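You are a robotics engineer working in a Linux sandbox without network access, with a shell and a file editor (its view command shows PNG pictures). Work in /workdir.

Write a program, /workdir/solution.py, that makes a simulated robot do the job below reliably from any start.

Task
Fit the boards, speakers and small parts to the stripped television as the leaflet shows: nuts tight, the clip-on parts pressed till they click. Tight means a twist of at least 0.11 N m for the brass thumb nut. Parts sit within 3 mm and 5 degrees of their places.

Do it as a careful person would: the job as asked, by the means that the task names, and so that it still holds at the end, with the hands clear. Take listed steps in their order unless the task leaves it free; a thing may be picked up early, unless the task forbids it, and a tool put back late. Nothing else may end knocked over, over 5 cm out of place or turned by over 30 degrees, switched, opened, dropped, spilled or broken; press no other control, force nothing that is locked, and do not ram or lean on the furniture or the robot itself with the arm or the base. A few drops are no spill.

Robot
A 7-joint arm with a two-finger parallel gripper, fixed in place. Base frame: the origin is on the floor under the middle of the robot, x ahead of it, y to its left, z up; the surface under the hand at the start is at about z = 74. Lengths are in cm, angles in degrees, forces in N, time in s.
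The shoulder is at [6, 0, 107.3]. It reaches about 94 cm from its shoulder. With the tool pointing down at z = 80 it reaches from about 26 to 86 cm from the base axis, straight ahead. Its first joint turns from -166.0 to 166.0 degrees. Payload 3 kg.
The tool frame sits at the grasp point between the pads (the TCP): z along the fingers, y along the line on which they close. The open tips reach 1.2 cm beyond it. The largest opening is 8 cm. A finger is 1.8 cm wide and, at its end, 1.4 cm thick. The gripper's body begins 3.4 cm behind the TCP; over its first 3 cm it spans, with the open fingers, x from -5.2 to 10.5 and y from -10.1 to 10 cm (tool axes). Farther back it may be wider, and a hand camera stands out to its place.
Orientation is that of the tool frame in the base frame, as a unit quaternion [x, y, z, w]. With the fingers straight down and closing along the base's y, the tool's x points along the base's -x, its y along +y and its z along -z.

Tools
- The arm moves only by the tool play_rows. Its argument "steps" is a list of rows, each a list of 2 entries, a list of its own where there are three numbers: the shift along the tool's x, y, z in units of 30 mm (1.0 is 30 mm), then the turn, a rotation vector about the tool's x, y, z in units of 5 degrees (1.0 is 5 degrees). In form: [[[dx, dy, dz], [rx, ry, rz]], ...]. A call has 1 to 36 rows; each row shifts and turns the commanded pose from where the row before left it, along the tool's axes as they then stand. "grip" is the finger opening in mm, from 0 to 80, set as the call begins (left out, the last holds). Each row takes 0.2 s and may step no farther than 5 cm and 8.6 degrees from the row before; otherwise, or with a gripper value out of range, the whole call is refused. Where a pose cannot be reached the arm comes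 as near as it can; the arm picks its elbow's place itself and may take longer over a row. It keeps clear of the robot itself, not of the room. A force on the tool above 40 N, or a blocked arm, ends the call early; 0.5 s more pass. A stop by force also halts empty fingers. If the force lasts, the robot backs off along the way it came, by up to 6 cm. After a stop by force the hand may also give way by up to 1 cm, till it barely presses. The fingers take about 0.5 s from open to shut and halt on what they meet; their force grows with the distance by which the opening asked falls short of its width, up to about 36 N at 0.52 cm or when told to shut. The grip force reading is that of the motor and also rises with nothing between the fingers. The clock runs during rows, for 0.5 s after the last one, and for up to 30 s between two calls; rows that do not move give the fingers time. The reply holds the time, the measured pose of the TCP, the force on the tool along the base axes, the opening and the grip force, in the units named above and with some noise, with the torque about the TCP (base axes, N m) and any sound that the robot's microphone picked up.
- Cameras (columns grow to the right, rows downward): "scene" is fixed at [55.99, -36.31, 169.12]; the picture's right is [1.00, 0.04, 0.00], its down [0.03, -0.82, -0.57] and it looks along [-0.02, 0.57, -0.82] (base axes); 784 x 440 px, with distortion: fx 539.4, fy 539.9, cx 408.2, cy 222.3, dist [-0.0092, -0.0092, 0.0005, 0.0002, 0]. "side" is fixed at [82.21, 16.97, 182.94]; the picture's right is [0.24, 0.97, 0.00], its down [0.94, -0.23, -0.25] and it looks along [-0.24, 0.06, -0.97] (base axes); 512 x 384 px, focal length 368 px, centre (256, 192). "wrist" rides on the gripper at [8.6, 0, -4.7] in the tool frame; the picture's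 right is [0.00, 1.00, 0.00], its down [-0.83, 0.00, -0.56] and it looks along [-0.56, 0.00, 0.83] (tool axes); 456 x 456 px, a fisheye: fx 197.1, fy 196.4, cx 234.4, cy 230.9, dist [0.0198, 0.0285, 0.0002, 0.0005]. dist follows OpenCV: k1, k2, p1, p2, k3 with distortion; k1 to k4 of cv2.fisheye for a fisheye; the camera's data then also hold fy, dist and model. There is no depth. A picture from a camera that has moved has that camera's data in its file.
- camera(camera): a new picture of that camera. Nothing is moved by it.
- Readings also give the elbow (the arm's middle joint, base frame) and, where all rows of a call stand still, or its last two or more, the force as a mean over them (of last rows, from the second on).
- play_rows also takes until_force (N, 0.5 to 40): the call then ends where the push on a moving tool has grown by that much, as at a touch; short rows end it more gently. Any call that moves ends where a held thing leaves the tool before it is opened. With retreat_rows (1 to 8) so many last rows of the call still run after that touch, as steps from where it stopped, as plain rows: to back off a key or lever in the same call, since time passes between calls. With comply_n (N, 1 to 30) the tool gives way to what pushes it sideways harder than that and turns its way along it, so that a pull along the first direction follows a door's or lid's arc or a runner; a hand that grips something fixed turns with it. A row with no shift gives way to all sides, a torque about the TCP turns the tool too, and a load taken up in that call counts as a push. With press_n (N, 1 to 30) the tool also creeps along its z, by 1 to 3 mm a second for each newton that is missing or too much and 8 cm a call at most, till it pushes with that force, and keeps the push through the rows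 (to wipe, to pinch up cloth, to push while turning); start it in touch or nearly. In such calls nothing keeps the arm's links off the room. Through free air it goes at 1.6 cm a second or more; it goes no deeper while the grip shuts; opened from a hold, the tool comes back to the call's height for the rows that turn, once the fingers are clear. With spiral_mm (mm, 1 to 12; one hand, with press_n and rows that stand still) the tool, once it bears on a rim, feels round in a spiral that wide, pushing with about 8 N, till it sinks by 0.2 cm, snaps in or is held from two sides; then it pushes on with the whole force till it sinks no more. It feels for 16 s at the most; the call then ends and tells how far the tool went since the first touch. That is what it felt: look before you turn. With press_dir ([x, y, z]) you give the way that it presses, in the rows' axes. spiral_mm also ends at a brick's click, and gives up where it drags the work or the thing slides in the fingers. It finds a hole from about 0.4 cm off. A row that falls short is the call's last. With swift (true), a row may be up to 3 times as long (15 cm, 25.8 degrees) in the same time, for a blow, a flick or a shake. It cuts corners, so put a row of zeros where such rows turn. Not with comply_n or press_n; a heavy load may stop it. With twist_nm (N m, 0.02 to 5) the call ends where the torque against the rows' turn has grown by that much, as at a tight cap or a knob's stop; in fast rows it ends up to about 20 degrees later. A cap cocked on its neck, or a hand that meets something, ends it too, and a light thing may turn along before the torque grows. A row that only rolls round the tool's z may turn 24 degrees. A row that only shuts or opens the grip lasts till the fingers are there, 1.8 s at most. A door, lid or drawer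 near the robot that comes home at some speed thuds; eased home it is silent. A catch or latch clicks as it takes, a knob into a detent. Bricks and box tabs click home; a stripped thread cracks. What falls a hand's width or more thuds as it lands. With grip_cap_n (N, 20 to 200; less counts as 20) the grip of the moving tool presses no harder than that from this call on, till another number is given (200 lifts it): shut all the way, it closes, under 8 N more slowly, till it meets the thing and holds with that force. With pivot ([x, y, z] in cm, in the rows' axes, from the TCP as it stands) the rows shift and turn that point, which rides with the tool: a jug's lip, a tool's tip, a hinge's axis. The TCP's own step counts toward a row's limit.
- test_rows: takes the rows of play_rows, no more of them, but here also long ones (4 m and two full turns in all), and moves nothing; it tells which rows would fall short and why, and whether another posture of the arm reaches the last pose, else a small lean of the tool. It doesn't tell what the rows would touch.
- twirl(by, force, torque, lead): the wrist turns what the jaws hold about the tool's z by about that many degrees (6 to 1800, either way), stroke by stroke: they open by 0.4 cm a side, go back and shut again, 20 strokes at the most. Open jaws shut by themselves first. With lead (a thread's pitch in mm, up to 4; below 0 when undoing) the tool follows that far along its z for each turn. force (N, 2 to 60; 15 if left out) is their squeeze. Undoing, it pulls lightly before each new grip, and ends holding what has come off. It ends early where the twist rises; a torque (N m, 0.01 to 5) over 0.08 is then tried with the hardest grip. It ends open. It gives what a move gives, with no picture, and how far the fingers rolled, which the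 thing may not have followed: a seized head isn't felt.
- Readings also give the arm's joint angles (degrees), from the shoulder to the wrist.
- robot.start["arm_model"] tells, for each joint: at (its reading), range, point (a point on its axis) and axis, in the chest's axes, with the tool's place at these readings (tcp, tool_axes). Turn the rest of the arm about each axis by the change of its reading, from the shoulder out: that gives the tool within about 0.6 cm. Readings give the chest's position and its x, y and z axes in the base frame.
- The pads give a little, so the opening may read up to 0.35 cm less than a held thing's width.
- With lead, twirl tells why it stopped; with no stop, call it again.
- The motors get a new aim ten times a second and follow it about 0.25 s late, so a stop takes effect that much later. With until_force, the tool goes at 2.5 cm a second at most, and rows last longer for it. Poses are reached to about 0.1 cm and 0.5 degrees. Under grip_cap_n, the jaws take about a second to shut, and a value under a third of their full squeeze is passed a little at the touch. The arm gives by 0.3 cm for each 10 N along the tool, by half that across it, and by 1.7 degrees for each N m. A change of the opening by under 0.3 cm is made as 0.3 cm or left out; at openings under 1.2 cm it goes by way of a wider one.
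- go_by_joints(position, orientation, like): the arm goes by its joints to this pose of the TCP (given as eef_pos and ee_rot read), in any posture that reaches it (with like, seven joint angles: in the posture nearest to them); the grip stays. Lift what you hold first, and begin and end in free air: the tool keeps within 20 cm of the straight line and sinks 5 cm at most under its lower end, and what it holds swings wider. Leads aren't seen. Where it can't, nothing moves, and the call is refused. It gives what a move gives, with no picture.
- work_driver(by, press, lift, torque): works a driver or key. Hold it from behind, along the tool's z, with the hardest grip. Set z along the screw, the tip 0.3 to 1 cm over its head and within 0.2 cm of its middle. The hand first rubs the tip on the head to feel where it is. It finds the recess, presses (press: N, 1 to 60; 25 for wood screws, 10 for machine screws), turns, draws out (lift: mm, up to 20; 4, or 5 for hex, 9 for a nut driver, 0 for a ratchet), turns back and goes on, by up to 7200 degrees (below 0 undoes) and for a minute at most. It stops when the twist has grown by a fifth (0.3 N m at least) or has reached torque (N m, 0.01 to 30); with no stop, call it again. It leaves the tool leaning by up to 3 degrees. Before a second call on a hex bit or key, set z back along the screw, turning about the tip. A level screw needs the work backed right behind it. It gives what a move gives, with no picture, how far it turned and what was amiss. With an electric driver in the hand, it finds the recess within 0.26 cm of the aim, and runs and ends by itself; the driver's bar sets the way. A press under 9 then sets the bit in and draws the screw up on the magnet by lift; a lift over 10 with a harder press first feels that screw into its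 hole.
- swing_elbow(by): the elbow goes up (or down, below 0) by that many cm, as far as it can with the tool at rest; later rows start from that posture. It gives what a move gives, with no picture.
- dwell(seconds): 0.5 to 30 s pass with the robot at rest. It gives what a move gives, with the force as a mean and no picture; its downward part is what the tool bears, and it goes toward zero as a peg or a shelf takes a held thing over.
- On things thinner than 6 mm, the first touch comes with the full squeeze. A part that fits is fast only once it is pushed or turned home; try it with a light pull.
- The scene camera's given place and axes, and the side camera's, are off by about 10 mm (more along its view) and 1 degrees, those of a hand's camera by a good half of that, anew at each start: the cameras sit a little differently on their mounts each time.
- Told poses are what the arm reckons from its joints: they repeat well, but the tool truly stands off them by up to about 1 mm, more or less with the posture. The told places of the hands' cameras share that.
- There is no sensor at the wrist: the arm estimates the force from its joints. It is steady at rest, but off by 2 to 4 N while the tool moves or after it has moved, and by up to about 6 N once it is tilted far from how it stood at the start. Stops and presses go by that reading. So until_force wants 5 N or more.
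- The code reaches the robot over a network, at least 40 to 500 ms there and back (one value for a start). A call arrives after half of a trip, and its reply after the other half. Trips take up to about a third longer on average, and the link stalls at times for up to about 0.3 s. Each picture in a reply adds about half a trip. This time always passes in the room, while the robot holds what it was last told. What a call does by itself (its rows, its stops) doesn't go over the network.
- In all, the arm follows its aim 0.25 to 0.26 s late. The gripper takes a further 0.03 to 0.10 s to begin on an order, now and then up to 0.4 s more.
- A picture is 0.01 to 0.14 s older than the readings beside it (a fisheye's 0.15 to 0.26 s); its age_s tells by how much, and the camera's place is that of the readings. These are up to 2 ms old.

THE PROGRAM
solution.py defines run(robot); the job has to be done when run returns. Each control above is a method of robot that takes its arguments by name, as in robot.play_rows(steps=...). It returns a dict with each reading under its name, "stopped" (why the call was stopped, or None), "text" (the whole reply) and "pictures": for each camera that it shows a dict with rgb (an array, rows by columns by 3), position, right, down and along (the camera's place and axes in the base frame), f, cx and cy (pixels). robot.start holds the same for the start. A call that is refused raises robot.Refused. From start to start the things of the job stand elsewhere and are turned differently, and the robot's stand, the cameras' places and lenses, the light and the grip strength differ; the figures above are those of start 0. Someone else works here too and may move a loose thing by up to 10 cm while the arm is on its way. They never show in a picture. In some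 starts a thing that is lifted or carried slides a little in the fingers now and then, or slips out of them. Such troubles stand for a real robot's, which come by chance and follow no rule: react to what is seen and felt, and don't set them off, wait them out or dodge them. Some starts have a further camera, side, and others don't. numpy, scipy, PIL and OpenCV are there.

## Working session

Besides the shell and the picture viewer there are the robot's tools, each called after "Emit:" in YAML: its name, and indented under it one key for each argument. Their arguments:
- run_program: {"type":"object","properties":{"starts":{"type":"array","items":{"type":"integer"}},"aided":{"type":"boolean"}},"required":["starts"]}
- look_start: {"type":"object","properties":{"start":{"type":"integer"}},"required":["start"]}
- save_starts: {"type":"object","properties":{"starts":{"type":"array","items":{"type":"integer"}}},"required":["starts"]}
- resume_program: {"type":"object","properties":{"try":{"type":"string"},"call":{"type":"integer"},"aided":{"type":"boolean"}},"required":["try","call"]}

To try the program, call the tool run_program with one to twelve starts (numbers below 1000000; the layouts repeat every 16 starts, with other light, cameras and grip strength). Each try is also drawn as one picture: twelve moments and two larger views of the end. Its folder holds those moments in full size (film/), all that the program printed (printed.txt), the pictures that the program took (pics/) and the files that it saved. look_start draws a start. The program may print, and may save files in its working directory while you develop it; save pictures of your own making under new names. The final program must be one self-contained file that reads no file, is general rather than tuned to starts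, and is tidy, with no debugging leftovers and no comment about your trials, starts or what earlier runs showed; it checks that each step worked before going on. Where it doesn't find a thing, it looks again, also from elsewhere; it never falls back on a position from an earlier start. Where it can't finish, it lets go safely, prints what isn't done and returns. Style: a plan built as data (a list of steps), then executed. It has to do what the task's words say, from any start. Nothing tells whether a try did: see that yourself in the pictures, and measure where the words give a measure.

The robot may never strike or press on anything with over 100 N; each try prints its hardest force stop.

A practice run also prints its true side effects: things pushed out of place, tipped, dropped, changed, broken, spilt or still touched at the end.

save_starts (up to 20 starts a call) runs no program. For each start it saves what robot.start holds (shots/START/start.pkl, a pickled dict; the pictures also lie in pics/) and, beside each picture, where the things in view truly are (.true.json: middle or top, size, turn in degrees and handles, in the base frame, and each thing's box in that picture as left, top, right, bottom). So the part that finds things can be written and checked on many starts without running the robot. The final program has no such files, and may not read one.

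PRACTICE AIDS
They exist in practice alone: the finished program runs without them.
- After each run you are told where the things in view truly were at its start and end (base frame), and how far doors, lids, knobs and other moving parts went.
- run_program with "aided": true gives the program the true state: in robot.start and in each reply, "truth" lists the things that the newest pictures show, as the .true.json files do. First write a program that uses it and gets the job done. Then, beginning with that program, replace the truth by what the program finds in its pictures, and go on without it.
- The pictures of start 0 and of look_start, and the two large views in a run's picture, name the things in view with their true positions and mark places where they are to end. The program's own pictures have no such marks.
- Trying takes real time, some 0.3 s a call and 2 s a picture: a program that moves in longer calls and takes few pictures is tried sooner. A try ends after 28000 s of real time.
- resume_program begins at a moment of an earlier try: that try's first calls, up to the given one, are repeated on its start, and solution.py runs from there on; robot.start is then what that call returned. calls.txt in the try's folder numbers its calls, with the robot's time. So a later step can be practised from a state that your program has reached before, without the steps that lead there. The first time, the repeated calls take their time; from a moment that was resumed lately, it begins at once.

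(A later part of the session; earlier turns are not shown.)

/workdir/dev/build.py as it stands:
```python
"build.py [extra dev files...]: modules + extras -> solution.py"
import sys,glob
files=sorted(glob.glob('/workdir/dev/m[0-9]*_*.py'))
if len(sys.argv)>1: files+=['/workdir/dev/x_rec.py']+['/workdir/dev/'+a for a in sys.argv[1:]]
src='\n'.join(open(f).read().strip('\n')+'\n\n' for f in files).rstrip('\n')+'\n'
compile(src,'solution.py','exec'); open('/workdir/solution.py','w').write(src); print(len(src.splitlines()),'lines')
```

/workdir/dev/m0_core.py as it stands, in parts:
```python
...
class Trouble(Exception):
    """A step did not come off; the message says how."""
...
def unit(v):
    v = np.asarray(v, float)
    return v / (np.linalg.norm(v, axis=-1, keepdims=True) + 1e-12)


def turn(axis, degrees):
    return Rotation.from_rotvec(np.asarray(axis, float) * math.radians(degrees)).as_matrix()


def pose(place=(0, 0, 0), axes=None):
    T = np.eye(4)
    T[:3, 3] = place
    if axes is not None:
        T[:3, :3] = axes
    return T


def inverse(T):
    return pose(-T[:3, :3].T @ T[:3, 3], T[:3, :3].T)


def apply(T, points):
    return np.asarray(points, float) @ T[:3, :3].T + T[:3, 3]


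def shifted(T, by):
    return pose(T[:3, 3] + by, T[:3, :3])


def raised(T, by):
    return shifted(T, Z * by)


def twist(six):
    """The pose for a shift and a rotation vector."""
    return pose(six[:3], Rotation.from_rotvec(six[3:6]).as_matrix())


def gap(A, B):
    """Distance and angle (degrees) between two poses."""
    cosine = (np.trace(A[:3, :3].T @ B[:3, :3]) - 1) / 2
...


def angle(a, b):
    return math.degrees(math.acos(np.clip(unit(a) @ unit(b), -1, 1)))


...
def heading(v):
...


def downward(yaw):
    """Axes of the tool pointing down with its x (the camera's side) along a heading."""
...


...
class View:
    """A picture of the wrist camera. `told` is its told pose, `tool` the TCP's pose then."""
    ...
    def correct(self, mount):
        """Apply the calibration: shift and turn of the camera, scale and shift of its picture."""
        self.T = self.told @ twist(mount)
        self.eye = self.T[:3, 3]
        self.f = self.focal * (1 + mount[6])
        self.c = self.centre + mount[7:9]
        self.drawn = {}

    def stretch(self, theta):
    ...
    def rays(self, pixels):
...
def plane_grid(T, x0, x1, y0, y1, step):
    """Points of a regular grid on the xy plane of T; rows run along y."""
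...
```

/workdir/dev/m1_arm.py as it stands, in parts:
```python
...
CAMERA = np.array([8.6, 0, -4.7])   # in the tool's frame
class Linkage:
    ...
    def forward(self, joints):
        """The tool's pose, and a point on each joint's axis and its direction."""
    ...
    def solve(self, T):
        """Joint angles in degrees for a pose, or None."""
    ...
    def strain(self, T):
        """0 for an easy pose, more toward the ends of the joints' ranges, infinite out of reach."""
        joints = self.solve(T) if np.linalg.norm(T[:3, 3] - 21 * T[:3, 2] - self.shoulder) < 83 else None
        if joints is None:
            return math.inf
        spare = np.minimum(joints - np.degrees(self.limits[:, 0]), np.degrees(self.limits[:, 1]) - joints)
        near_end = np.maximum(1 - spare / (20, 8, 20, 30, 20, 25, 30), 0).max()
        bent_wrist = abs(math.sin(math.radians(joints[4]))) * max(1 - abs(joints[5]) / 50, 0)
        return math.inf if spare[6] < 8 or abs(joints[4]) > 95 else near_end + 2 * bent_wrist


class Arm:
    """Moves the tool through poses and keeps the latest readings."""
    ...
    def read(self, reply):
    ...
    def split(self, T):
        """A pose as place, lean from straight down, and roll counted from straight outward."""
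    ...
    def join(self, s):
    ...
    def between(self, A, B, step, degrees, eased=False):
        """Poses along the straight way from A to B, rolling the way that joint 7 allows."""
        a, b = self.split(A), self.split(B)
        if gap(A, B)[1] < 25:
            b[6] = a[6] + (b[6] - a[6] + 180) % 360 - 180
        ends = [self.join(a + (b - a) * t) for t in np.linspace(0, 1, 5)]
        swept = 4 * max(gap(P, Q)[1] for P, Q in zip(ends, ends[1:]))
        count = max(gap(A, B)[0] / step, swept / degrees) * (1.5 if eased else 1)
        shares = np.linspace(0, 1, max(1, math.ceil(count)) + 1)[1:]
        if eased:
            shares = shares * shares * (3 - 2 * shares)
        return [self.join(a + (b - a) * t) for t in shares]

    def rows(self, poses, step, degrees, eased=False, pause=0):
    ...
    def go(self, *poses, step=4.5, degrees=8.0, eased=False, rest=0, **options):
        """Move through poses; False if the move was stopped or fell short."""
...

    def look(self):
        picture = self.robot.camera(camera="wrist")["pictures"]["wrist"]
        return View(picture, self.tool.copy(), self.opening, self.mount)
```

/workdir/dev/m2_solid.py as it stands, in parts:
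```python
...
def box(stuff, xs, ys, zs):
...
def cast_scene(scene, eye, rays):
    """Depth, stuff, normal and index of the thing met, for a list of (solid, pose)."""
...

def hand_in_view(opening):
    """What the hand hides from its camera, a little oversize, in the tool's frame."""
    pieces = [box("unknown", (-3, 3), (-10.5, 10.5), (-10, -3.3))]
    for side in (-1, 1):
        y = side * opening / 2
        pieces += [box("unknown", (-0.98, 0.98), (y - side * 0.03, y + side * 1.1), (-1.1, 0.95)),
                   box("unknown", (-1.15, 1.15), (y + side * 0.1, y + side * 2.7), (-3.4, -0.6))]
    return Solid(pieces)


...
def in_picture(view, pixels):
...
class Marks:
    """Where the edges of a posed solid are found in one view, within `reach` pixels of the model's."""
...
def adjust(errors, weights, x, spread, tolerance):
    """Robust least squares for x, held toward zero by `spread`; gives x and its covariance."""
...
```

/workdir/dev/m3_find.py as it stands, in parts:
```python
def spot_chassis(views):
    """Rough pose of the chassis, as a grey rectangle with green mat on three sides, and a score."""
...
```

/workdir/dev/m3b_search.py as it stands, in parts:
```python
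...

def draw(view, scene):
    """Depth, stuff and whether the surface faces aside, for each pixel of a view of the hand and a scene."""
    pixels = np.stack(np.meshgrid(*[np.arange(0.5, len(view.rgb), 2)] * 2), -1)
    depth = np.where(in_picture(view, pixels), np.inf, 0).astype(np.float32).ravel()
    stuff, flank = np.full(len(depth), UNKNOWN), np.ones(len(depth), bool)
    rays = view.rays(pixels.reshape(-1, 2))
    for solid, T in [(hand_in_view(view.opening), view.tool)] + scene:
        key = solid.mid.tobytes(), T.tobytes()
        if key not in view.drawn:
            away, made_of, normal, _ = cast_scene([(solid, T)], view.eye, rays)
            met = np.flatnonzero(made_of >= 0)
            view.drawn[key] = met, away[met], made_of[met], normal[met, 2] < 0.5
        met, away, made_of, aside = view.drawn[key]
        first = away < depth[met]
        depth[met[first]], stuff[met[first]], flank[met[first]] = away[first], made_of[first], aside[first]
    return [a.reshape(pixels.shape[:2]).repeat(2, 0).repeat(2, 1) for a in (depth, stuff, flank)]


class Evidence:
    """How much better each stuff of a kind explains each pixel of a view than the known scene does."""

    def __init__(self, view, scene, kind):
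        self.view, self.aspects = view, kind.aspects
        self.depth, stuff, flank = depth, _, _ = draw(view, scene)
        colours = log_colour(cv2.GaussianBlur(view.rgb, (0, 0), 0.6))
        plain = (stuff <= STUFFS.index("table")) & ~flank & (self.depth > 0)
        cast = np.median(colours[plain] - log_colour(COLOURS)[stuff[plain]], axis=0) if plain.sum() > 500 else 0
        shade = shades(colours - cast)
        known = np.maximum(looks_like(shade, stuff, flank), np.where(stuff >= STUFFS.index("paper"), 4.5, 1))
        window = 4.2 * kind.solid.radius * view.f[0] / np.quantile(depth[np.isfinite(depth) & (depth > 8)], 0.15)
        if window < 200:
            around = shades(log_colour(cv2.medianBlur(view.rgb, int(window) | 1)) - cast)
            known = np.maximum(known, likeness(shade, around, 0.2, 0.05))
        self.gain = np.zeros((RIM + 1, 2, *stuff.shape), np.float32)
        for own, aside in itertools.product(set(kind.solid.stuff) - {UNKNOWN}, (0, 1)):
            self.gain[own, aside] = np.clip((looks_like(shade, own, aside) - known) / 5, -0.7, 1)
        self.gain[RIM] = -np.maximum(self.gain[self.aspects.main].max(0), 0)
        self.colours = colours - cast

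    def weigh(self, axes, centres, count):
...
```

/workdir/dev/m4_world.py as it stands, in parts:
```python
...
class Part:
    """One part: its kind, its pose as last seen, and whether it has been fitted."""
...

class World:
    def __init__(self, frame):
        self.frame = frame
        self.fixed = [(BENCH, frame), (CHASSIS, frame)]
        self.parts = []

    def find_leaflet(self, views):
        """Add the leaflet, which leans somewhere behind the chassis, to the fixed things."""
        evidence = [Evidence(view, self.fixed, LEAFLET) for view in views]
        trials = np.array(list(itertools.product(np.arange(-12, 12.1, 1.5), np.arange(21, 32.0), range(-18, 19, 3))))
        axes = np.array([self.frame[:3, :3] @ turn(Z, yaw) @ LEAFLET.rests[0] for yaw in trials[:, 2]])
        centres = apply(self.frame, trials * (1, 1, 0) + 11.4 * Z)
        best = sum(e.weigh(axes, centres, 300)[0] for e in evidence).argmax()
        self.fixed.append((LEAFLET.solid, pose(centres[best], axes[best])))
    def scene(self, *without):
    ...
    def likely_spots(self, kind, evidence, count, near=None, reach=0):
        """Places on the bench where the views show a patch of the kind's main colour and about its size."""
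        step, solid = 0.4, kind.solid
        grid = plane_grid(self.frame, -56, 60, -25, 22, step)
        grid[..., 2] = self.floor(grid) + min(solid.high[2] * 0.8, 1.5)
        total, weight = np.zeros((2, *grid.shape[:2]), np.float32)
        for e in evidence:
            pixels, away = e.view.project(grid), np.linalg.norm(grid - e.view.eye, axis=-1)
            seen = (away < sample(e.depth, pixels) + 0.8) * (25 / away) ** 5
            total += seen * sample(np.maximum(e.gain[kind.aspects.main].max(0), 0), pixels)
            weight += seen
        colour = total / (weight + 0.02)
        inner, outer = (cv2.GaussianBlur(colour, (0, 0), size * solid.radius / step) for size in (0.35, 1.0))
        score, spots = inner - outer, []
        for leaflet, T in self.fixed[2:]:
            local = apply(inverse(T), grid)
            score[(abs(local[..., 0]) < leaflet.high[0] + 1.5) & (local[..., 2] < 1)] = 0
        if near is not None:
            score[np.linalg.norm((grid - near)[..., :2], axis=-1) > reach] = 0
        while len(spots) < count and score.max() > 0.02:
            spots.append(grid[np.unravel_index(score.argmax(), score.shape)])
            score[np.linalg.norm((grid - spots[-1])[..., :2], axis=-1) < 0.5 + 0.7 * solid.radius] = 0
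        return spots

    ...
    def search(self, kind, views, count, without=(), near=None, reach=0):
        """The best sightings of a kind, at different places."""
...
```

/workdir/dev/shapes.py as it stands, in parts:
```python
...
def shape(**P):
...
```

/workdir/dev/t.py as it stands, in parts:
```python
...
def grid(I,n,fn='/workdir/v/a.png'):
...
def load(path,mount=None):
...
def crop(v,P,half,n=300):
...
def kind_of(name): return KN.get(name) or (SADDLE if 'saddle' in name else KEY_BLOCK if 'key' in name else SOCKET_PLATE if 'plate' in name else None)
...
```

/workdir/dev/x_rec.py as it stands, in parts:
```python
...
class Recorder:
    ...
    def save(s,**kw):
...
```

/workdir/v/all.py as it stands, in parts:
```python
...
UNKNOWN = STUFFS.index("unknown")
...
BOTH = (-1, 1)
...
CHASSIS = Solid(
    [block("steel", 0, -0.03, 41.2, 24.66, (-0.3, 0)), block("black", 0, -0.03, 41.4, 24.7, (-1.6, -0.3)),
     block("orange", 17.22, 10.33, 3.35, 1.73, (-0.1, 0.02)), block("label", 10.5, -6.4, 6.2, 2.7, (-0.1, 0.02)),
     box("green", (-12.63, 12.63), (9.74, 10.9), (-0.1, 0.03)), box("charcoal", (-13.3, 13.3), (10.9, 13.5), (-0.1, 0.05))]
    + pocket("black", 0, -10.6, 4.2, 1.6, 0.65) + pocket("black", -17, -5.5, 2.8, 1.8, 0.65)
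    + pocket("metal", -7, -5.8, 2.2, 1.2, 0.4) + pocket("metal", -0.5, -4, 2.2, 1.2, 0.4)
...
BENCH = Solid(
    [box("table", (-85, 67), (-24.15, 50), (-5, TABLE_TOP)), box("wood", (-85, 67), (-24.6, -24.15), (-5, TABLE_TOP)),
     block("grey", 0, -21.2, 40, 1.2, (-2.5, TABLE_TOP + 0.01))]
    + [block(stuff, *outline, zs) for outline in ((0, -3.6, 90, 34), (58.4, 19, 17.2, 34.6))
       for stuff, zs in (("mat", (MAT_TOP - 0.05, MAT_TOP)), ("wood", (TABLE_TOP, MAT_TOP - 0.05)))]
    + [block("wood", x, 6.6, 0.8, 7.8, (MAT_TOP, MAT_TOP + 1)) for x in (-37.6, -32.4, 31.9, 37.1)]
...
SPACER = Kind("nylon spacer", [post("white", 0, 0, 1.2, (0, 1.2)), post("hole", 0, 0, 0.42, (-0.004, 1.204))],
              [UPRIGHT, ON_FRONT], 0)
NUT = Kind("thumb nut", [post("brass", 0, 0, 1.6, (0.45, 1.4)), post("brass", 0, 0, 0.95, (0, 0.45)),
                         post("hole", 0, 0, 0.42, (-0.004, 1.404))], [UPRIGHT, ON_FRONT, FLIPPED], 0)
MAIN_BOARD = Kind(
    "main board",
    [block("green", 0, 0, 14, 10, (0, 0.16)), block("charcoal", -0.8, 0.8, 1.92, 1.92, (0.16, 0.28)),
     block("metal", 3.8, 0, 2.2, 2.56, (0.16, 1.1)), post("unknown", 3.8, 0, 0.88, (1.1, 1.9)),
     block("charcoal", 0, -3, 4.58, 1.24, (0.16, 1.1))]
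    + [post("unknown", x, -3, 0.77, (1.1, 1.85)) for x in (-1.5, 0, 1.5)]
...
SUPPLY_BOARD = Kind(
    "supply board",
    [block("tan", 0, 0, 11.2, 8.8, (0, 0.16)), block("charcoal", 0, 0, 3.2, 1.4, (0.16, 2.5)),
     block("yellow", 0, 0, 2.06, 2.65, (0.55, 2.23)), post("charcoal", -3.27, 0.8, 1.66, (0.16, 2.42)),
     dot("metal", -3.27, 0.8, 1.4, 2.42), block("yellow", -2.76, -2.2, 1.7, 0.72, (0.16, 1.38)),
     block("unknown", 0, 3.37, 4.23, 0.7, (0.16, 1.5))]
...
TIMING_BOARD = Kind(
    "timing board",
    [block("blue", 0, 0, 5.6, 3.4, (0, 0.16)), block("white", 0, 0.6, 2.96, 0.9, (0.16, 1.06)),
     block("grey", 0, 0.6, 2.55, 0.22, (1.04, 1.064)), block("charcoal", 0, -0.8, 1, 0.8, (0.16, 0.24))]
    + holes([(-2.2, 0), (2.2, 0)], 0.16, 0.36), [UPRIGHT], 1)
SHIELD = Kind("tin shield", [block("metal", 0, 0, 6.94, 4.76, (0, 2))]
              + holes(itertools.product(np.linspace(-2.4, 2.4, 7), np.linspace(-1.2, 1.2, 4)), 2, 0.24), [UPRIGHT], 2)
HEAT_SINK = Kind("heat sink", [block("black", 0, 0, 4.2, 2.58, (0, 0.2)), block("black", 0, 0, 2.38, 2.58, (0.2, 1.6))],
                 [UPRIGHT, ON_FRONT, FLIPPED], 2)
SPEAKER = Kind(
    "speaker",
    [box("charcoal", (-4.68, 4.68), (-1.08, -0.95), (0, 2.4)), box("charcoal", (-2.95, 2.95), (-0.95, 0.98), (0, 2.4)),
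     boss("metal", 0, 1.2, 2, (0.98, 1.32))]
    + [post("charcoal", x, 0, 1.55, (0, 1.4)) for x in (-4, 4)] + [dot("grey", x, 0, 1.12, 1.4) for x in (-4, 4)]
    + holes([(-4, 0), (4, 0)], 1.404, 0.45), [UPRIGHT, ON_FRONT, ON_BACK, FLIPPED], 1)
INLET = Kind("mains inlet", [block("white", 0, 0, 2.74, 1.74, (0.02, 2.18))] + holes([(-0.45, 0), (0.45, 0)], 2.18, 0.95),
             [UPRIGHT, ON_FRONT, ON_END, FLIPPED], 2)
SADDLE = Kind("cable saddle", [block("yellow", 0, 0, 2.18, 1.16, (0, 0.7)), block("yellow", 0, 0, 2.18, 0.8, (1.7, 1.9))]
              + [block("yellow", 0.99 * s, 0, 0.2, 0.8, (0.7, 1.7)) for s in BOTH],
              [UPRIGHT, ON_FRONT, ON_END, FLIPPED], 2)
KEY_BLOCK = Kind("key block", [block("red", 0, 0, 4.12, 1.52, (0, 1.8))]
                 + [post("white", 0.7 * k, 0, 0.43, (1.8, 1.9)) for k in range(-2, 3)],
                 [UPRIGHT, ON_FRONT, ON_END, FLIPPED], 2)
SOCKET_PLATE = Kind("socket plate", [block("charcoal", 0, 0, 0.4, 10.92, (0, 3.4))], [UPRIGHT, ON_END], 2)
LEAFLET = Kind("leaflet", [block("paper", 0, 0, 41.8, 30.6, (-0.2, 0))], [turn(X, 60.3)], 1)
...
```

```bash
cd /workdir; export OMP_NUM_THREADS=1 OPENBLAS_NUM_THREADS=1; python - <<'E'
s=open('dev/m1_arm.py').read()
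s=s.replace('''        near_end = np.maximum(1 - spare / (20, 8, 20, 30, 20, 25, 30), 0).max()
''','''        near_end = max(np.max(1 - spare / (20, 8, 20, 12, 20, 25, 30)), (50 - joints[3]) / 15, 0)
''')
s=s.replace('''        return [self.join(a + (b - a) * t) for t in shares]
''','''        states = a + (b - a) * shares[:, None]
        out = np.vstack([a, b, states])[:, :2] - self.shoulder[:2]
        radii = np.linalg.norm(out, axis=1)
        states[:, :2] += (unit(out) * np.maximum(min(*radii[:2], 36) - radii, 0)[:, None])[2:]
        return [self.join(state) for state in states]
''')
s=s.replace('''    def look(self):
''','''    def lift_elbow(self):
        """Bring the elbow back up if it has wandered aside."""
        joints = self.linkage.solve(self.tool)
        if joints is not None:
            sunk = self.linkage.forward(np.radians(joints))[1][3, 2] - self.reply["elbow"][2]
            if sunk > 5:
                self.read(self.robot.swing_elbow(by=sunk - 1))

    def look(self):
''')
open('dev/m1_arm.py','w').write(s)

s=open('dev/m0_core.py').read()
s=s.replace("        self.drawn = {}\n","        self.bundle = None\n")
open('dev/m0_core.py','w').write(s)

s=open('dev/m2_solid.py').read()
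s=s.replace('''def hand_in_view(opening):''','''class Bundle:
    """A fixed grid of rays from one eye that remembers where they met each posed solid."""

    def __init__(self, eye, rays):
        self.eye, self.shape, self.rays, self.known = eye, rays.shape[:2], rays.reshape(-1, 3), {}

    def cast(self, scene):
        """Depth, stuff and whether the surface faces aside, for each ray."""
        count = len(self.rays)
        depth, stuff, flank = np.full(count, np.inf), np.full(count, UNKNOWN), np.ones(count, bool)
        for solid, T in scene:
            key = solid.mid.tobytes(), T.tobytes()
            if key not in self.known:
                away, made_of, normal, _ = cast_scene([(solid, T)], self.eye, self.rays)
                met = np.flatnonzero(made_of >= 0)
                self.known[key] = met, away[met], made_of[met], normal[met, 2] < 0.5
            met, away, made_of, aside = self.known[key]
            first = away < depth[met]
            depth[met[first]], stuff[met[first]], flank[met[first]] = away[first], made_of[first], aside[first]
        return [a.reshape(self.shape) for a in (depth, stuff, flank)]


def hand_in_view(opening):''')
s=s.rstrip('\n')+'''


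def fit(views, solid, T, others, spread, reaches=(4, 2, 2)):
    """Refine a pose by the edges in some views; also gives the share of the edges that are where they should be.

    `spread` says how far the solid's middle may shift along its axes and turn about them (degrees).
    """
    spread = np.concatenate([spread[:3], np.radians(spread[3:])])
    middle, x = pose(solid.centre), np.zeros(6)

    def posed(x):
        return T @ middle @ twist(x) @ inverse(middle)

    for reach in reaches:
        marks = [Marks(view, solid, posed(x), others, reach) for view in views]
        weights = np.concatenate([m.weight for m in marks])

        def errors(x):
            return np.concatenate([m.errors(posed(x)) for m in marks])

        x = adjust(errors, weights, x, spread, reach / 3.3)[0]
    return posed(x), (weights * np.exp(-(errors(x) / 0.8) ** 2)).sum() / (len(weights) + 10)
'''
open('dev/m2_solid.py','w').write(s)

s=open('dev/m3b_search.py').read()
a=s.index('def draw(view, scene):'); b=s.index('class Evidence:')
s=s[:a]+'''def draw(view, scene):
    """Depth, stuff and whether the surface faces aside, for each pixel of a view of the hand and a scene."""
    pixels = np.stack(np.meshgrid(*[np.arange(0.5, len(view.rgb), 2)] * 2), -1)
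    view.bundle = view.bundle or Bundle(view.eye, view.rays(pixels))
    depth, stuff, flank = view.bundle.cast([(hand_in_view(view.opening), view.tool)] + scene)
    depth = np.where(in_picture(view, pixels), depth, 0).astype(np.float32)
    return [a.repeat(2, 0).repeat(2, 1) for a in (depth, stuff, flank)]


'''+s[b:]
s=s.replace("        self.colours = colours - cast\n","")
open('dev/m3b_search.py','w').write(s)

s=open('dev/m3_find.py').read()
s=s.rstrip('\n')+'''


def calibrate(views, frame):
    """The camera's true mount and the chassis's pose, from views of the bare chassis; its height is known."""
    spread = np.array([0.6] * 3 + [0.012] * 3 + [0.004, 1.5, 1.5] + [2, 2, 0.01, 0.002, 0.002, 0.05])
    x = np.zeros(len(spread))

    def errors(x):
        for view in views:
            view.correct(x[:9])
        return np.concatenate([m.errors(frame @ twist(x[9:])) for m in marks])

    for reach in (20, 12, 8, 4, 2, 2):
        marks = [Marks(view, CHASSIS, frame @ twist(x[9:]), [], reach, spacing=3) for view in views]
        weights = np.concatenate([m.weight for m in marks])
        x = adjust(errors, weights, x, spread, reach / 3.3)[0]
        misfit = np.median(abs(errors(x))[weights > 0.5])
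    return x[:9], frame @ twist(x[9:]), misfit
'''
open('dev/m3_find.py','w').write(s)

s=open('dev/m4_world.py').read()
s=s.replace('''class World:
    def __init__(self, frame):
        self.frame = frame
        self.fixed = [(BENCH, frame), (CHASSIS, frame)]
        self.parts = []
''','''class Relief:
    """The heights of a scene, as seen from above."""

    STEP, CORNER = 0.25, np.array([-72, -32])

    def __init__(self, frame):
        self.local = inverse(frame)
        self.grid = plane_grid(frame, self.CORNER[0], 72, self.CORNER[1], 42, self.STEP)
        eye = frame[:3, 3] + 1e4 * Z
        self.bundle = Bundle(eye, unit(self.grid - eye))
        self.heights = self.padded = None

    def show(self, scene):
        depth = self.bundle.cast(scene)[0]
        heights = self.bundle.eye[2] + depth * self.bundle.rays[:, 2].reshape(depth.shape)
        self.heights = np.maximum(heights, 0).astype(np.float32)
        self.padded = cv2.dilate(self.heights, disc(0.75 / self.STEP))
        return self

    def clearance(self, points):
        """How far the lowest of some points is over what lies under or close beside it."""
        cells = np.rint((apply(self.local, points)[..., :2] - self.CORNER) / self.STEP).astype(int)
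        cells = np.clip(cells, 0, np.array(self.padded.shape[::-1]) - 1)
        return (points[..., 2] - self.padded[cells[..., 1], cells[..., 0]]).min(-1)


def disc(radius):
    return cv2.getStructuringElement(cv2.MORPH_ELLIPSE, (2 * round(radius) + 1,) * 2)


class World:
    """The bench as far as it is known. `frame` is the chassis's pose."""

    def __init__(self, frame):
        self.frame = frame
        self.fixed = [(BENCH, frame), (CHASSIS, frame)]
        self.parts = []
        self.map = Relief(frame)

    def relief(self, *without):
        return self.map.show(self.scene(*without))
''')
s=s.replace("grid = plane_grid(self.frame, -56, 60, -25, 22, step)","grid = plane_grid(self.frame, -55, 60, -25, 22, step)")
open('dev/m4_world.py','w').write(s)
E
cat > dev/m5_hand.py <<'E'
# ---------------------------------------------------------------- the hand's bulk

TIP, FINGER_WIDTH = 1.2, 1.8
FINGER_STEPS = ((1.4, TIP), (1.75, 0.6), (2.2, -0.4), (2.7, -1.3))   # thickness, and how far ahead it reaches


def crust(xs, ys, zs, step=0.9):
    """Points over the faces of a box."""
    ticks = [np.linspace(a, b, math.ceil((b - a) / step) + 1) for a, b in (xs, ys, zs)]
    points = np.stack(np.meshgrid(*ticks), -1).reshape(-1, 3)
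    return points[((points == points.min(0)) | (points == points.max(0))).any(1)]


BODY = np.vstack([crust((-2.2, 2.2), (-10.2, 10.2), (-4.5, -3.4)), crust((-5.2, 3.3), (-10.2, 10.2), (-10, -4.5), 1.2),
                  crust((3.3, 10.2), (-1.8, 1.8), (-9, -4.7)), crust((-6, 6), (-8, 8), (-28, -10), 3)])


def finger_points(opening):
    return np.array([(x, side * (opening / 2 + y), z) for side in BOTH for x in (-0.9, 0, 0.9)
                     for y, z in ((0, TIP),) + FINGER_STEPS])


def bulk(opening):
    return np.vstack([BODY, finger_points(opening)])
E
cat > dev/m6_eyes.py <<'E'
# ---------------------------------------------------------------- getting about and looking

REST = 6   # still rows after which the arm is steady enough for a picture


class Scout:
    """Takes the hand about the bench, clear of what is on it, and finds things."""

    def __init__(self, robot):
        self.arm = Arm(robot)
        self.world = None
        self.held = self.in_hand = None

    def travel(self, goal, rest=REST, **options):
        """Go to a pose, high enough over everything on the way."""
        arm, frame = self.arm, self.world.frame
        relief = self.world.relief(self.held)
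        points = bulk(max(arm.opening, options.get("grip", 0) / 10))
        if self.held:
            points = np.vstack([points, apply(self.in_hand, self.held.kind.skin)])

        def needs(*poses):
            """For the poses along a way, their heights and the heights that they need."""
            way = [T for A, B in zip(poses, poses[1:]) for T in arm.between(A, B, 1.2, 7)]
            heights = np.array([T[2, 3] for T in way])
            return heights, heights + 1.2 - [relief.clearance(apply(T, points)) for T in way]

        for _ in range(3):
            start = arm.aim
            front = [shifted(T, frame[:3, 1] * min(-4 - apply(inverse(frame), T[:3, 3])[1], 0)) for T in (start, goal)]
            heights, needed = needs(start, goal)
            way = [start, goal]
            if (needed > heights).any():
                height, detour = needed.max(), needs(start, *front, goal)[1].max()
                if detour < height - 4:
                    way, height = [start, *front, goal], detour
                way = [raised(T, max(height - T[2, 3], 0)) for T in way] + [goal]
            way = [T for before, T in zip([start] + way, way) if max(gap(before, T)) > 0.01] or [goal]
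            pace = dict(step=4.5, degrees=8) if self.held else dict(step=9, degrees=20, swift=True)
            if arm.go(*way, eased=True, rest=rest, **pace, **options):
                return arm.lift_elbow()
            if arm.reply["stopped"]:
                break
        raise Trouble(f"the arm did not get where it was sent ({arm.reply['stopped'] or 'out of reach'})")

    def vantage(self, spot, distance, earlier=(), slants=(40, 20)):
        """A tool pose from which the camera sees a spot, from as new a side as may be."""
        arm, relief, points = self.arm, self.world.relief(self.held), bulk(8)
        outward = heading(spot - arm.shoulder)
        choices = []
        for roll, slant, lean, more in itertools.product(range(90, 361, 30), (*slants, 0, -15), (0, 20, -20), (0, 3, 6)):
            axes = downward(outward + roll)
            side = turn(axes[:, 1], slant) @ Z
            axes = turn(turn(Z, outward) @ Y, -lean) @ axes
            T = pose(spot + side * (distance + more) - axes @ CAMERA, axes)
            if angle(-side, axes @ (-0.56, 0, 0.83)) < 48:
                novelty = min([angle(side, view.eye - spot) for view in earlier] + [60])
                cost = abs(arm.split(T)[6] - arm.split(arm.aim)[6]) / 25 + abs(lean) / 2 + 3 * more - novelty
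                choices.append((cost + 12 * (slant not in slants), len(choices), T))
        for _, _, T in sorted(choices):
            if relief.clearance(apply(T, points)) > 1.2 and arm.linkage.strain(T) < 0.7:
                return T
        raise Trouble("there is no place to look from")

    def look_round(self, spot, distance, count, views=(), slants=(40, 20)):
        """Views of a spot from several sides."""
        views = list(views)
        while len(views) < count:
            self.travel(self.vantage(spot, distance, views, slants), grip=80)
            views.append(self.arm.look())
        return views

    def find_chassis(self):
        """The rough pose of the chassis, looked for from the start's place and then round the robot."""
        arm = self.arm
        views = [arm.look()]
        outward = heading(arm.tool[:3, 3] - arm.shoulder)
        for aside in (-35, -70, -105, 35, None):
            score, frame = spot_chassis(views)
            if score > 0.6:
                return frame
            if aside is not None:
                place = arm.shoulder * (1, 1, 0) + turn(Z, outward + aside) @ (45, 0, 108)
                arm.go(pose(place, downward(outward + aside + 180)), rest=REST)
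                views.append(arm.look())
        raise Trouble("the television is nowhere to be seen")

    def look_over(self, frame, u, v, height, yaw=0, tilt=(0, 0, 0)):
        """A view from over a point of the chassis's plane toward its back, if the arm gets there."""
        axes = downward(yaw - 90)
        T = frame @ pose((u, v, height) - axes @ CAMERA, axes @ Rotation.from_rotvec(tilt, degrees=True).as_matrix())
        if self.arm.linkage.strain(T) > 1.5:
            return []
        self.travel(T, grip=80)
        return [self.arm.look()]

    def get_bearings(self):
        """Find the chassis, feel its height and calibrate the camera on it; gives the views that this took."""
        arm = self.arm
        frame = self.find_chassis()
        self.world = World(frame)
        views = self.look_over(frame, 0, -18, 32)
        frame = spot_chassis(views)[1] if views else frame
        self.world = World(frame)
        views += self.look_over(frame, -19, -18, 22) + self.look_over(frame, 0, -18, 22) + self.look_over(frame, 19, -18, 22)
        self.world.find_leaflet(views)
        for place in CALIBRATION_PLACES:
            views += self.look_over(frame, *place)
        over = frame @ pose((11.5, -6.5, TIP + 1.5), downward(-90))
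        self.travel(raised(over, 3), rest=0, grip=0)
        arm.go(over, rest=3)
        touched = not arm.go(raised(over, -4), step=0.15, until_force=6)
        frame = raised(frame, arm.tool[2, 3] - TIP - frame[2, 3])
        arm.go(raised(over, 3))
        arm.mount, frame, misfit = calibrate(views, frame)
        if not touched or misfit > 0.6:
            raise Trouble("the camera could not be calibrated on the chassis")
        self.world = World(frame)
        self.world.find_leaflet(views[:4])
        return views[:4]

    def survey(self):
        """Views of the two ends of the bench."""
        frame, views = self.world.frame, []
        for side in (1, -1):
            views += self.look_over(frame, 38 * side, -18, 22)
            views += self.look_round(apply(frame, (36 * side, 7, 0)), 23, 1, slants=(0, 20))
        return views


# the camera's place over the chassis, and the turn and tilt of the tool
CALIBRATION_PLACES = [(0, -4, 20, -80), (0, -12, 20, 0, (25, 0, 0)), (0, -12, 20, 0, (-25, 0, 0)),
                      (0, -8, 20, 0, (0, 25, 0)), (0, -4, 20, 80), (-11, -7, 12), (11, -7, 12)]
E
cat > dev/e9.py <<'E'
ALLK=[MAIN_BOARD,SUPPLY_BOARD,TIMING_BOARD,SHIELD,SPEAKER,SOCKET_PLATE,HEAT_SINK,KEY_BLOCK,INLET,SADDLE,NUT,SPACER]
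COUNT={SPEAKER:2,SADDLE:2,NUT:4,SPACER:4}
def run(robot):
    t0=time.time(); R=Recorder(robot); S=Scout(R); print('score',spot_chassis([View(robot.start['pictures']['wrist'],S.arm.tool,8,S.arm.mount)])[0])
    R.tag='cal'; V=S.get_bearings(); R.tag='sur'; V+=S.survey(); W=S.world; print('mount',S.arm.mount.round(3),W.frame[:3,3].round(2),len(R.pics),round(time.time()-t0))
    for kind in ALLK:
        for f in W.search(kind,V,COUNT.get(kind,1))[:COUNT.get(kind,1)]: W.parts.append(Part(kind,f.T))
    todo=list(enumerate(W.parts)); todo.sort(key=lambda a:apply(inverse(W.frame),a[1].centre)[0])
    for i,p in todo:
        R.tag=i
        try: S.look_round(p.centre,9.5+1.1*p.kind.solid.radius,3)
        except Trouble as e: print(p.kind.name,e)
    R.save(TV=W.frame,mount=S.arm.mount,parts=[(p.kind.name,p.T) for p in W.parts],leaf=W.fixed[2][1]); print(round(time.time()-t0))
E
cat > /tmp/a.py <<'E'
exec(open('/workdir/dev/t.py').read())
C=pickle.load(open('v/cal16.pkl','rb'))
for s in (0,1,5,8,14):
    st=pickle.load(open(f'shots/{s}/start.pkl','rb')); v=View(st['pictures']['wrist'],pose(st['eef_pos'],Rotation.from_quat(st['ee_rot']).as_matrix()),8,np.zeros(9))
    sc,T0=spot_chassis([v]); D,V=survey(s); t=time.time(); fr=spot_chassis(V[:1])[1]; fr[2,3]=D['z']-1.2
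    m,T,mis=calibrate([v for v in V if v.tag[:3] in('cal','top') or v.tag in('sur-19','sur0','sur19')],fr)
    print(s,round(sc,2),np.round(gap(T0,T),1),m,(m-C[s][1])[:3],np.round(gap(T,C[s][0]),3),round(mis,2),round(time.time()-t,1))
t=time.time(); W=World(T); R=W.relief(); print(time.time()-t); t=time.time(); R=W.relief(); print(time.time()-t,len(BODY))
for s in range(16):
    st=pickle.load(open(f'shots/{s}/start.pkl','rb')); v=View(st['pictures']['wrist'],pose(st['eef_pos'],Rotation.from_quat(st['ee_rot']).as_matrix()),8,np.zeros(9))
    sc,T0=spot_chassis([v]); print(s,round(sc,2),np.round(gap(T0,C[s][0]),1),end='; ')
E
python /tmp/a.py
```

```text
0 1.15 [1.4 3. ] [-0.28  -0.206  0.132  0.003 -0.005 -0.003  0.001 -1.581 -0.08 ] [ 0.011 -0.025  0.006] [0.016 0.177] 0.32 3.4
1 1.45 [3.  0.2] [-0.161  0.286 -0.932 -0.003  0.002  0.004  0.001 -0.826 -0.101] [-0.008 -0.035  0.034] [0.043 0.149] 0.29 3.4
5 1.74 [1.2 0.2] [ 0.253  0.302  0.077  0.001  0.008  0.001  0.    -0.953 -0.322] [ 0.001 -0.068  0.071] [0.06  0.248] 0.29 3.3
8 1.45 [1.  0.2] [ 0.122  0.229 -0.585  0.003  0.003  0.004  0.002 -0.958 -0.918] [-0.003 -0.061  0.05 ] [0.059 0.196] 0.32 3.3
14 1.64 [1.  0.2] [ 0.568  0.448  0.047 -0.003 -0.02   0.001  0.002 -1.631 -0.643] [-0.005 -0.063  0.049] [0.054 0.214] 0.31 3.3
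0.21810126304626465
0.0028312206268310547 1224
0 1.15 [1.4 3. ]; 1 1.45 [3. 0.]; 2 1.66 [1.2 0. ]; 3 1.31 [1.1 0. ]; 4 1.32 [0.8 0.1]; 5 1.74 [1.2 0. ]; 6 1.58 [1.3 3. ]; 7 1.54 [1.8 3. ]; 8 1.45 [0.9 0. ]; 9 1.46 [0.9 0. ]; 10 1.69 [0.4 0. ]; 11 1.84 [1.1 0.1]; 12 1.42 [1.5 0. ]; 13 1.73 [0.6 0. ]; 14 1.64 [1. 0.]; 15 1.63 [0.7 2.9]; 
```

```bash
cd /workdir; export OMP_NUM_THREADS=1 OPENBLAS_NUM_THREADS=1; cat > /tmp/a.py <<'E'
exec(open('/workdir/dev/t.py').read())
C=pickle.load(open('v/cal16.pkl','rb'))
for s in (0,1,5,8,14):
    D,V=survey(s); t=time.time(); fr=spot_chassis(V[:1])[1]; fr[2,3]=D['z']-1.2
    U=[v for v in V if v.tag[:3] in('cal','top') or v.tag in('sur-19','sur0','sur19')]
    m,T,mis=calibrate(U,fr)
    print(s,T[:3,3],np.degrees(T[2,:2]),round(heading(T[:3,0]),2),'old',C[s][0][:3,3],np.degrees(C[s][0][2,:2]),round(heading(C[s][0][:3,0]),2))
    if s in(0,5):
      for v in U:
        T2,sh=fit([v],CHASSIS,T,[],np.array([.3,.3,.3,.5,.5,.5])); d=inverse(T)@T2
        print('   ',v.tag,(apply(d,(0,0,0)))*10,Rotation.from_matrix(d[:3,:3]).as_rotvec(degrees=True),round(sh,2))
E
python /tmp/a.py
```

```text
0 [58.249 34.393 76.417] [-0.053  0.168] -44.98 old [58.254 34.407 76.42 ] [-0. -0.] -44.99
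    top [-0.146 -0.313  0.513] [-0.116  0.023  0.003] 0.58
    sur-19 [-0.194  0.003  0.076] [ 0.097  0.169 -0.029] 0.57
    sur0 [0.171 0.157 0.077] [-0.     0.039  0.02 ] 0.57
    sur19 [ 0.59  -0.123  0.435] [-0.142  0.101  0.153] 0.59
    cal0 [0.418 0.119 0.01 ] [ 0.053  0.08  -0.008] 0.51
    cal1 [-0.096  0.021  0.288] [ 0.048 -0.007 -0.054] 0.53
    cal2 [ 0.555 -0.027  0.12 ] [-0.071 -0.051  0.124] 0.55
    cal3 [-0.003 -0.078 -0.675] [-0.134  0.023  0.034] 0.52
    cal4 [-0.243 -0.009  0.171] [ 0.043 -0.101 -0.073] 0.53
    cal5 [-0.43   0.052 -0.089] [-0.021 -0.015  0.024] 0.53
    cal6 [ 0.119 -0.141 -0.131] [-0.025 -0.008  0.022] 0.51
1 [60.225  3.005 76.378] [0.004 0.149] -90.04 old [60.233  3.006 76.42 ] [ 0. -0.] -90.04
5 [51.174 41.155 76.362] [-0.035  0.245] -44.98 old [51.184 41.164 76.42 ] [ 0. -0.] -44.98
    top [-0.123 -0.151  0.25 ] [-0.09  -0.104 -0.008] 0.56
    sur-19 [-0.04   0.151 -0.007] [ 0.097 -0.066 -0.065] 0.56
    sur0 [ 0.179  0.073 -0.015] [-0.089  0.011  0.048] 0.59
    sur19 [ 0.185 -0.193  0.392] [-0.107 -0.024  0.09 ] 0.58
    cal0 [-0.013  0.136 -0.166] [-0.033  0.097 -0.067] 0.51
    cal1 [-0.184 -0.139  0.05 ] [-0.02   0.038 -0.058] 0.53
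    cal2 [ 0.267  0.073 -0.041] [-0.064 -0.065  0.053] 0.53
    cal3 [-0.257  0.193 -0.368] [-0.057  0.041 -0.008] 0.52
    cal4 [-0.248 -0.041 -0.234] [ 0.022 -0.045 -0.067] 0.52
    cal5 [ 0.119 -0.08  -0.049] [ 0.033  0.008 -0.009] 0.51
    cal6 [-0.116  0.058  0.116] [ 0.031  0.021 -0.038] 0.49
8 [47.67  30.525 76.363] [-0.036  0.192] -45.0 old [47.678 30.537 76.42 ] [-0. -0.] -45.0
14 [54.691 44.607 76.369] [-0.01   0.214] -45.02 old [54.705 44.621 76.42 ] [ 0. -0.] -45.02
```

```bash
cd /workdir; sed -i 's/\[2, 2, 0.01, 0.002, 0.002, 0.05\]/[2, 2, 1e-3, 1e-5, 1e-5, 0.05]/' dev/m3_find.py; python dev/build.py e9.py
```

```text
1187 lines
```

Emit:
run_program:
  starts: [0,4,8,14]
  aided: true

```text
start 0: the program ran to its end; ended at 280 s after 156 calls; force stops 0; side effects: none; picture: runs/012_start0/film.png
truly, at the start (base frame, cm): nylon spacer middle [36.7, 24.8, 74.6], turned 81.0 degrees; nylon spacer middle [33.1, 31.8, 75.4], turned -127.0 degrees; nylon spacer middle [41.6, 22.8, 75.4], turned -68.0 degrees; nylon spacer middle [32.1, 34.9, 75.4], turned 172.0 degrees; green main board middle [85.7, 17.1, 76.8], turned -87.0 degrees; blue timing board middle [27.7, 60.2, 76.3], turned -45.0 degrees; brass thumb nut middle [37.1, 33.1, 75.5], turned -71.0 degrees; brass thumb nut middle [46.8, 22.2, 75.5], turned 22.0 degrees; brass thumb nut middle [51.2, 10.2, 74.7], turned 68.0 degrees; brass thumb nut middle [51.6, 18.5, 75.5], turned 4.0 degrees; black heat sink middle [84.3, -5.6, 75.3], turned 11.0 degrees; brown supply board middle [37.5, 67.2, 77.1], turned -32.0 degrees; tin shield middle [37.5, 51.0, 75.8], turned 32.0 degrees; small speaker middle [29.1, 48.1, 76.0], turned -45.0 degrees; small speaker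 middle [59.5, -0.8, 75.3], turned 144.0 degrees; white mains inlet middle [23.3, 57.8, 75.7], turned 179.0 degrees
truly, at the end (base frame, cm): nylon spacer middle [33.1, 31.8, 75.4], turned -127.0 degrees; nylon spacer middle [41.6, 22.8, 75.4], turned -68.0 degrees; green main board middle [85.7, 17.1, 76.8], turned -87.0 degrees; blue timing board middle [27.7, 60.2, 76.3], turned -45.0 degrees; brass thumb nut middle [37.1, 33.1, 75.5], turned -71.0 degrees; brass thumb nut middle [46.8, 22.2, 75.5], turned 22.0 degrees; brass thumb nut middle [51.2, 10.2, 74.7], turned 68.0 degrees; brass thumb nut middle [51.6, 18.5, 75.5], turned 4.0 degrees; black heat sink middle [84.3, -5.6, 75.3], turned 11.0 degrees; brown supply board middle [37.5, 67.2, 77.1], turned -32.0 degrees; tin shield middle [37.5, 51.0, 75.8], turned 32.0 degrees; small speaker middle [24.7, 51.8, 76.0], turned -43.0 degrees; small speaker middle [59.5, -0.8, 75.3], turned 144.0 degrees; white mains inlet middle [23.3, 57.8, 75.7], turned 179.0 degrees; red key block middle [14.6, 53.8, 75.7], turned 83.0 degrees; yellow cable saddle middle [25.2, 44.4, 75.4], turned 28.0 degrees
score 1.1450172662734985
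mount [-2.790e-01 -2.430e-01  1.120e-01  4.000e-03 -5.000e-03 -3.000e-03
  1.000e-03 -1.319e+00 -5.090e-01] [58.26 34.37 76.42] 16 80
{'camera': (76, 112), 'play_rows': (79, 210), 'swing_elbow': (1, 2)}
388

start 4: the program ran to its end; ended at 267 s after 143 calls; force stops 0; side effects: none; picture: runs/012_start4/film.png
truly, at the start (base frame, cm): nylon spacer middle [27.9, 45.0, 75.4], turned 20.0 degrees; nylon spacer middle [34.4, 33.6, 74.6], turned -39.0 degrees; nylon spacer middle [28.7, 40.5, 74.6], turned -46.0 degrees; nylon spacer middle [40.2, 36.2, 75.4], turned 92.0 degrees; green main board middle [88.4, 28.8, 76.3], turned 36.0 degrees; blue timing board middle [20.6, 74.4, 76.3], turned -45.0 degrees; brass thumb nut middle [41.8, 30.1, 75.5], turned -148.0 degrees; brass thumb nut middle [52.6, 23.2, 75.5], turned -43.0 degrees; brass thumb nut middle [46.9, 22.0, 74.7], turned -98.0 degrees; brass thumb nut middle [42.7, 24.9, 74.7], turned -61.0 degrees; black heat sink middle [68.2, 22.1, 75.6], turned 43.0 degrees; brown supply board middle [32.2, 77.4, 77.1], turned 56.0 degrees; tin shield middle [27.7, 66.6, 75.8], turned -45.0 degrees; small speaker middle [11.6, 69.7, 76.0], turned 127.0 degrees; small speaker middle [54.6, 13.8, 75.5], turned 133.0 degrees; white mains inlet middle [17.9, 69.6, 75.7], turned 134.0 degrees
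truly, at the end (base frame, cm): nylon spacer middle [27.9, 45.0, 75.4], turned 20.0 degrees; nylon spacer middle [34.4, 33.6, 74.6], turned -39.0 degrees; nylon spacer middle [28.7, 40.5, 74.6], turned -46.0 degrees; nylon spacer middle [40.2, 36.2, 75.4], turned 92.0 degrees; green main board middle [88.4, 28.8, 76.3], turned 36.0 degrees; blue timing board middle [20.6, 74.4, 76.3], turned -45.0 degrees; brass thumb nut middle [41.8, 30.1, 75.5], turned -148.0 degrees; brass thumb nut middle [52.6, 23.2, 75.5], turned -43.0 degrees; brass thumb nut middle [46.9, 22.0, 74.7], turned -98.0 degrees; brass thumb nut middle [42.7, 24.9, 74.7], turned -61.0 degrees; black heat sink middle [68.2, 22.1, 75.6], turned 43.0 degrees; brown supply board middle [32.2, 77.4, 77.1], turned 56.0 degrees; tin shield middle [27.7, 66.6, 75.8], turned -45.0 degrees; small speaker middle [11.6, 69.7, 76.0], turned 127.0 degrees; small speaker middle [54.6, 13.8, 75.5], turned 133.0 degrees; white mains inlet middle [17.9, 69.6, 75.7], turned 134.0 degrees
score 1.3238067626953125
mount [-0.717 -0.38  -0.038  0.008 -0.001  0.     0.003 -0.887 -0.699] [51.24 48.31 76.4 ] 16 84
thumb nut there is no place to look from
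cable saddle there is no place to look from
{'camera': (70, 110), 'play_rows': (73, 198)}
375

start 8: the program ran to its end; ended at 274 s after 155 calls; force stops 0; side effects: none; picture: runs/012_start8/film.png
truly, at the start (base frame, cm): nylon spacer middle [17.7, 30.3, 74.6], turned 44.0 degrees; nylon spacer middle [26.7, 25.4, 75.4], turned -12.0 degrees; nylon spacer middle [34.4, 13.6, 74.6], turned -43.0 degrees; nylon spacer middle [45.3, 1.4, 74.6], turned -83.0 degrees; green main board middle [78.8, 8.2, 76.7], turned -7.0 degrees; blue timing board middle [17.1, 56.7, 76.3], turned -45.0 degrees; brass thumb nut middle [26.7, 19.4, 74.7], turned -18.0 degrees; brass thumb nut middle [30.2, 14.9, 74.7], turned -2.0 degrees; brass thumb nut middle [38.7, 9.1, 74.7], turned 139.0 degrees; brass thumb nut middle [39.7, 14.9, 75.5], turned 103.0 degrees; black heat sink middle [62.7, -4.2, 75.6], turned 159.0 degrees; brown supply board middle [23.8, 67.7, 76.4], turned 68.0 degrees; tin shield middle [27.2, 50.6, 75.8], turned -29.0 degrees; small speaker middle [18.4, 44.6, 76.0], turned -45.0 degrees; small speaker middle [55.2, -10.0, 75.3], turned 148.0 degrees; white mains inlet middle [12.7, 54.1, 75.7], turned 73.0 degrees
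truly, at the end (base frame, cm): nylon spacer middle [17.7, 30.3, 74.6], turned 44.0 degrees; nylon spacer middle [26.7, 25.4, 75.4], turned -12.0 degrees; nylon spacer middle [34.4, 13.6, 74.6], turned -43.0 degrees; nylon spacer middle [45.3, 1.4, 74.6], turned -83.0 degrees; green main board middle [78.8, 8.2, 76.7], turned -7.0 degrees; blue timing board middle [17.1, 56.7, 76.3], turned -45.0 degrees; brass thumb nut middle [26.7, 19.4, 74.7], turned -18.0 degrees; brass thumb nut middle [30.2, 14.9, 74.7], turned -2.0 degrees; brass thumb nut middle [38.7, 9.1, 74.7], turned 139.0 degrees; brass thumb nut middle [39.7, 14.9, 75.5], turned 103.0 degrees; black heat sink middle [62.7, -4.2, 75.6], turned 159.0 degrees; brown supply board middle [23.8, 67.7, 76.4], turned 68.0 degrees; tin shield middle [27.2, 50.6, 75.8], turned -29.0 degrees; small speaker middle [18.4, 44.6, 76.0], turned -45.0 degrees; small speaker middle [55.2, -10.0, 75.3], turned 148.0 degrees; white mains inlet middle [12.7, 54.1, 75.7], turned 73.0 degrees
score 1.4546442031860352
mount [ 0.137  0.27  -0.685  0.004  0.004  0.004  0.004 -0.958 -1.099] [47.66 30.55 76.45] 16 79
{'camera': (76, 116), 'play_rows': (79, 202)}
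383

start 14: the program ran to its end; ended at 268 s after 155 calls; force stops 0; side effects: none; picture: runs/012_start14/film.png
truly, at the start (base frame, cm): nylon spacer middle [26.4, 41.9, 74.6], turned 50.0 degrees; nylon spacer middle [31.0, 44.1, 75.4], turned 0.0 degrees; nylon spacer middle [41.6, 28.9, 75.4], turned -99.0 degrees; nylon spacer middle [34.5, 33.6, 74.6], turned 129.0 degrees; green main board middle [88.2, 16.7, 76.0], turned -125.0 degrees; blue timing board middle [24.2, 70.9, 76.3], turned -45.0 degrees; brass thumb nut middle [26.7, 39.4, 74.7], turned 22.0 degrees; brass thumb nut middle [48.4, 22.5, 75.5], turned 147.0 degrees; brass thumb nut middle [43.6, 25.5, 74.7], turned 149.0 degrees; brass thumb nut middle [51.4, 24.4, 75.5], turned 36.0 degrees; black heat sink middle [62.7, 17.9, 75.6], turned 114.0 degrees; brown supply board middle [34.8, 74.4, 77.1], turned -45.0 degrees; tin shield middle [31.3, 63.1, 75.8], turned -45.0 degrees; small speaker middle [25.5, 58.8, 76.0], turned -45.0 degrees; small speaker middle [69.6, 13.6, 76.0], turned 64.0 degrees; white mains inlet middle [28.6, 80.1, 75.7], turned 55.0 degrees
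truly, at the end (base frame, cm): nylon spacer middle [26.4, 41.9, 74.6], turned 50.0 degrees; nylon spacer middle [31.0, 44.1, 75.4], turned 0.0 degrees; nylon spacer middle [41.6, 28.9, 75.4], turned -99.0 degrees; nylon spacer middle [34.5, 33.6, 74.6], turned 129.0 degrees; green main board middle [88.2, 16.7, 76.0], turned -125.0 degrees; blue timing board middle [24.2, 70.9, 76.3], turned -45.0 degrees; brass thumb nut middle [26.7, 39.4, 74.7], turned 22.0 degrees; brass thumb nut middle [48.4, 22.5, 75.5], turned 147.0 degrees; brass thumb nut middle [43.6, 25.5, 74.7], turned 149.0 degrees; brass thumb nut middle [51.4, 24.4, 75.5], turned 36.0 degrees; black heat sink middle [62.7, 17.9, 75.6], turned 114.0 degrees; brown supply board middle [34.8, 74.4, 77.1], turned -45.0 degrees; tin shield middle [31.3, 63.1, 75.8], turned -45.0 degrees; small speaker middle [25.5, 58.8, 76.0], turned -45.0 degrees; small speaker middle [69.6, 13.6, 76.0], turned 64.0 degrees; white mains inlet middle [28.6, 80.1, 75.7], turned 55.0 degrees
score 1.636610507965088
mount [ 5.630e-01  4.860e-01 -2.800e-02 -1.000e-03 -2.000e-02  1.000e-03
  4.000e-03 -1.662e+00 -9.350e-01] [54.7  44.61 76.41] 16 81
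{'camera': (76, 110), 'play_rows': (79, 211)}
385
```

```bash
cd /workdir; export OMP_NUM_THREADS=1 OPENBLAS_NUM_THREADS=1; cat >> dev/t.py <<'E'
K={k.name:k for k in ALLK}
def inspected(path):
    D=pickle.load(open(path+'/log.pkl','rb')); D,V=load(path+'/log.pkl',D['mount']); W=World(D['TV']); W.fixed.append((LEAFLET.solid,D['leaf']))
    W.parts=[Part(K[n],T) for n,T in D['parts']]
    return W,V
def truth_of(V,kind,P):
    tr=[t for v in V[::-1] for t in v.truth or [] if kind_of(t['name']) is kind]
    return min(tr,key=lambda t:np.linalg.norm(np.array(t['centre'])-P)) if tr else None
E
cat > /tmp/a.py <<'E'
exec(open('/workdir/dev/t.py').read())
W,V=inspected('runs/012_start8'); I=[]
for i,p in enumerate(W.parts):
    for v in [v for v in V if v.tag==i]: I.append(crop(v,p.centre,p.kind.solid.radius*1.2+.4,160)[0])
grid(I,9)
E
python /tmp/a.py
```

```text
(no output)
```

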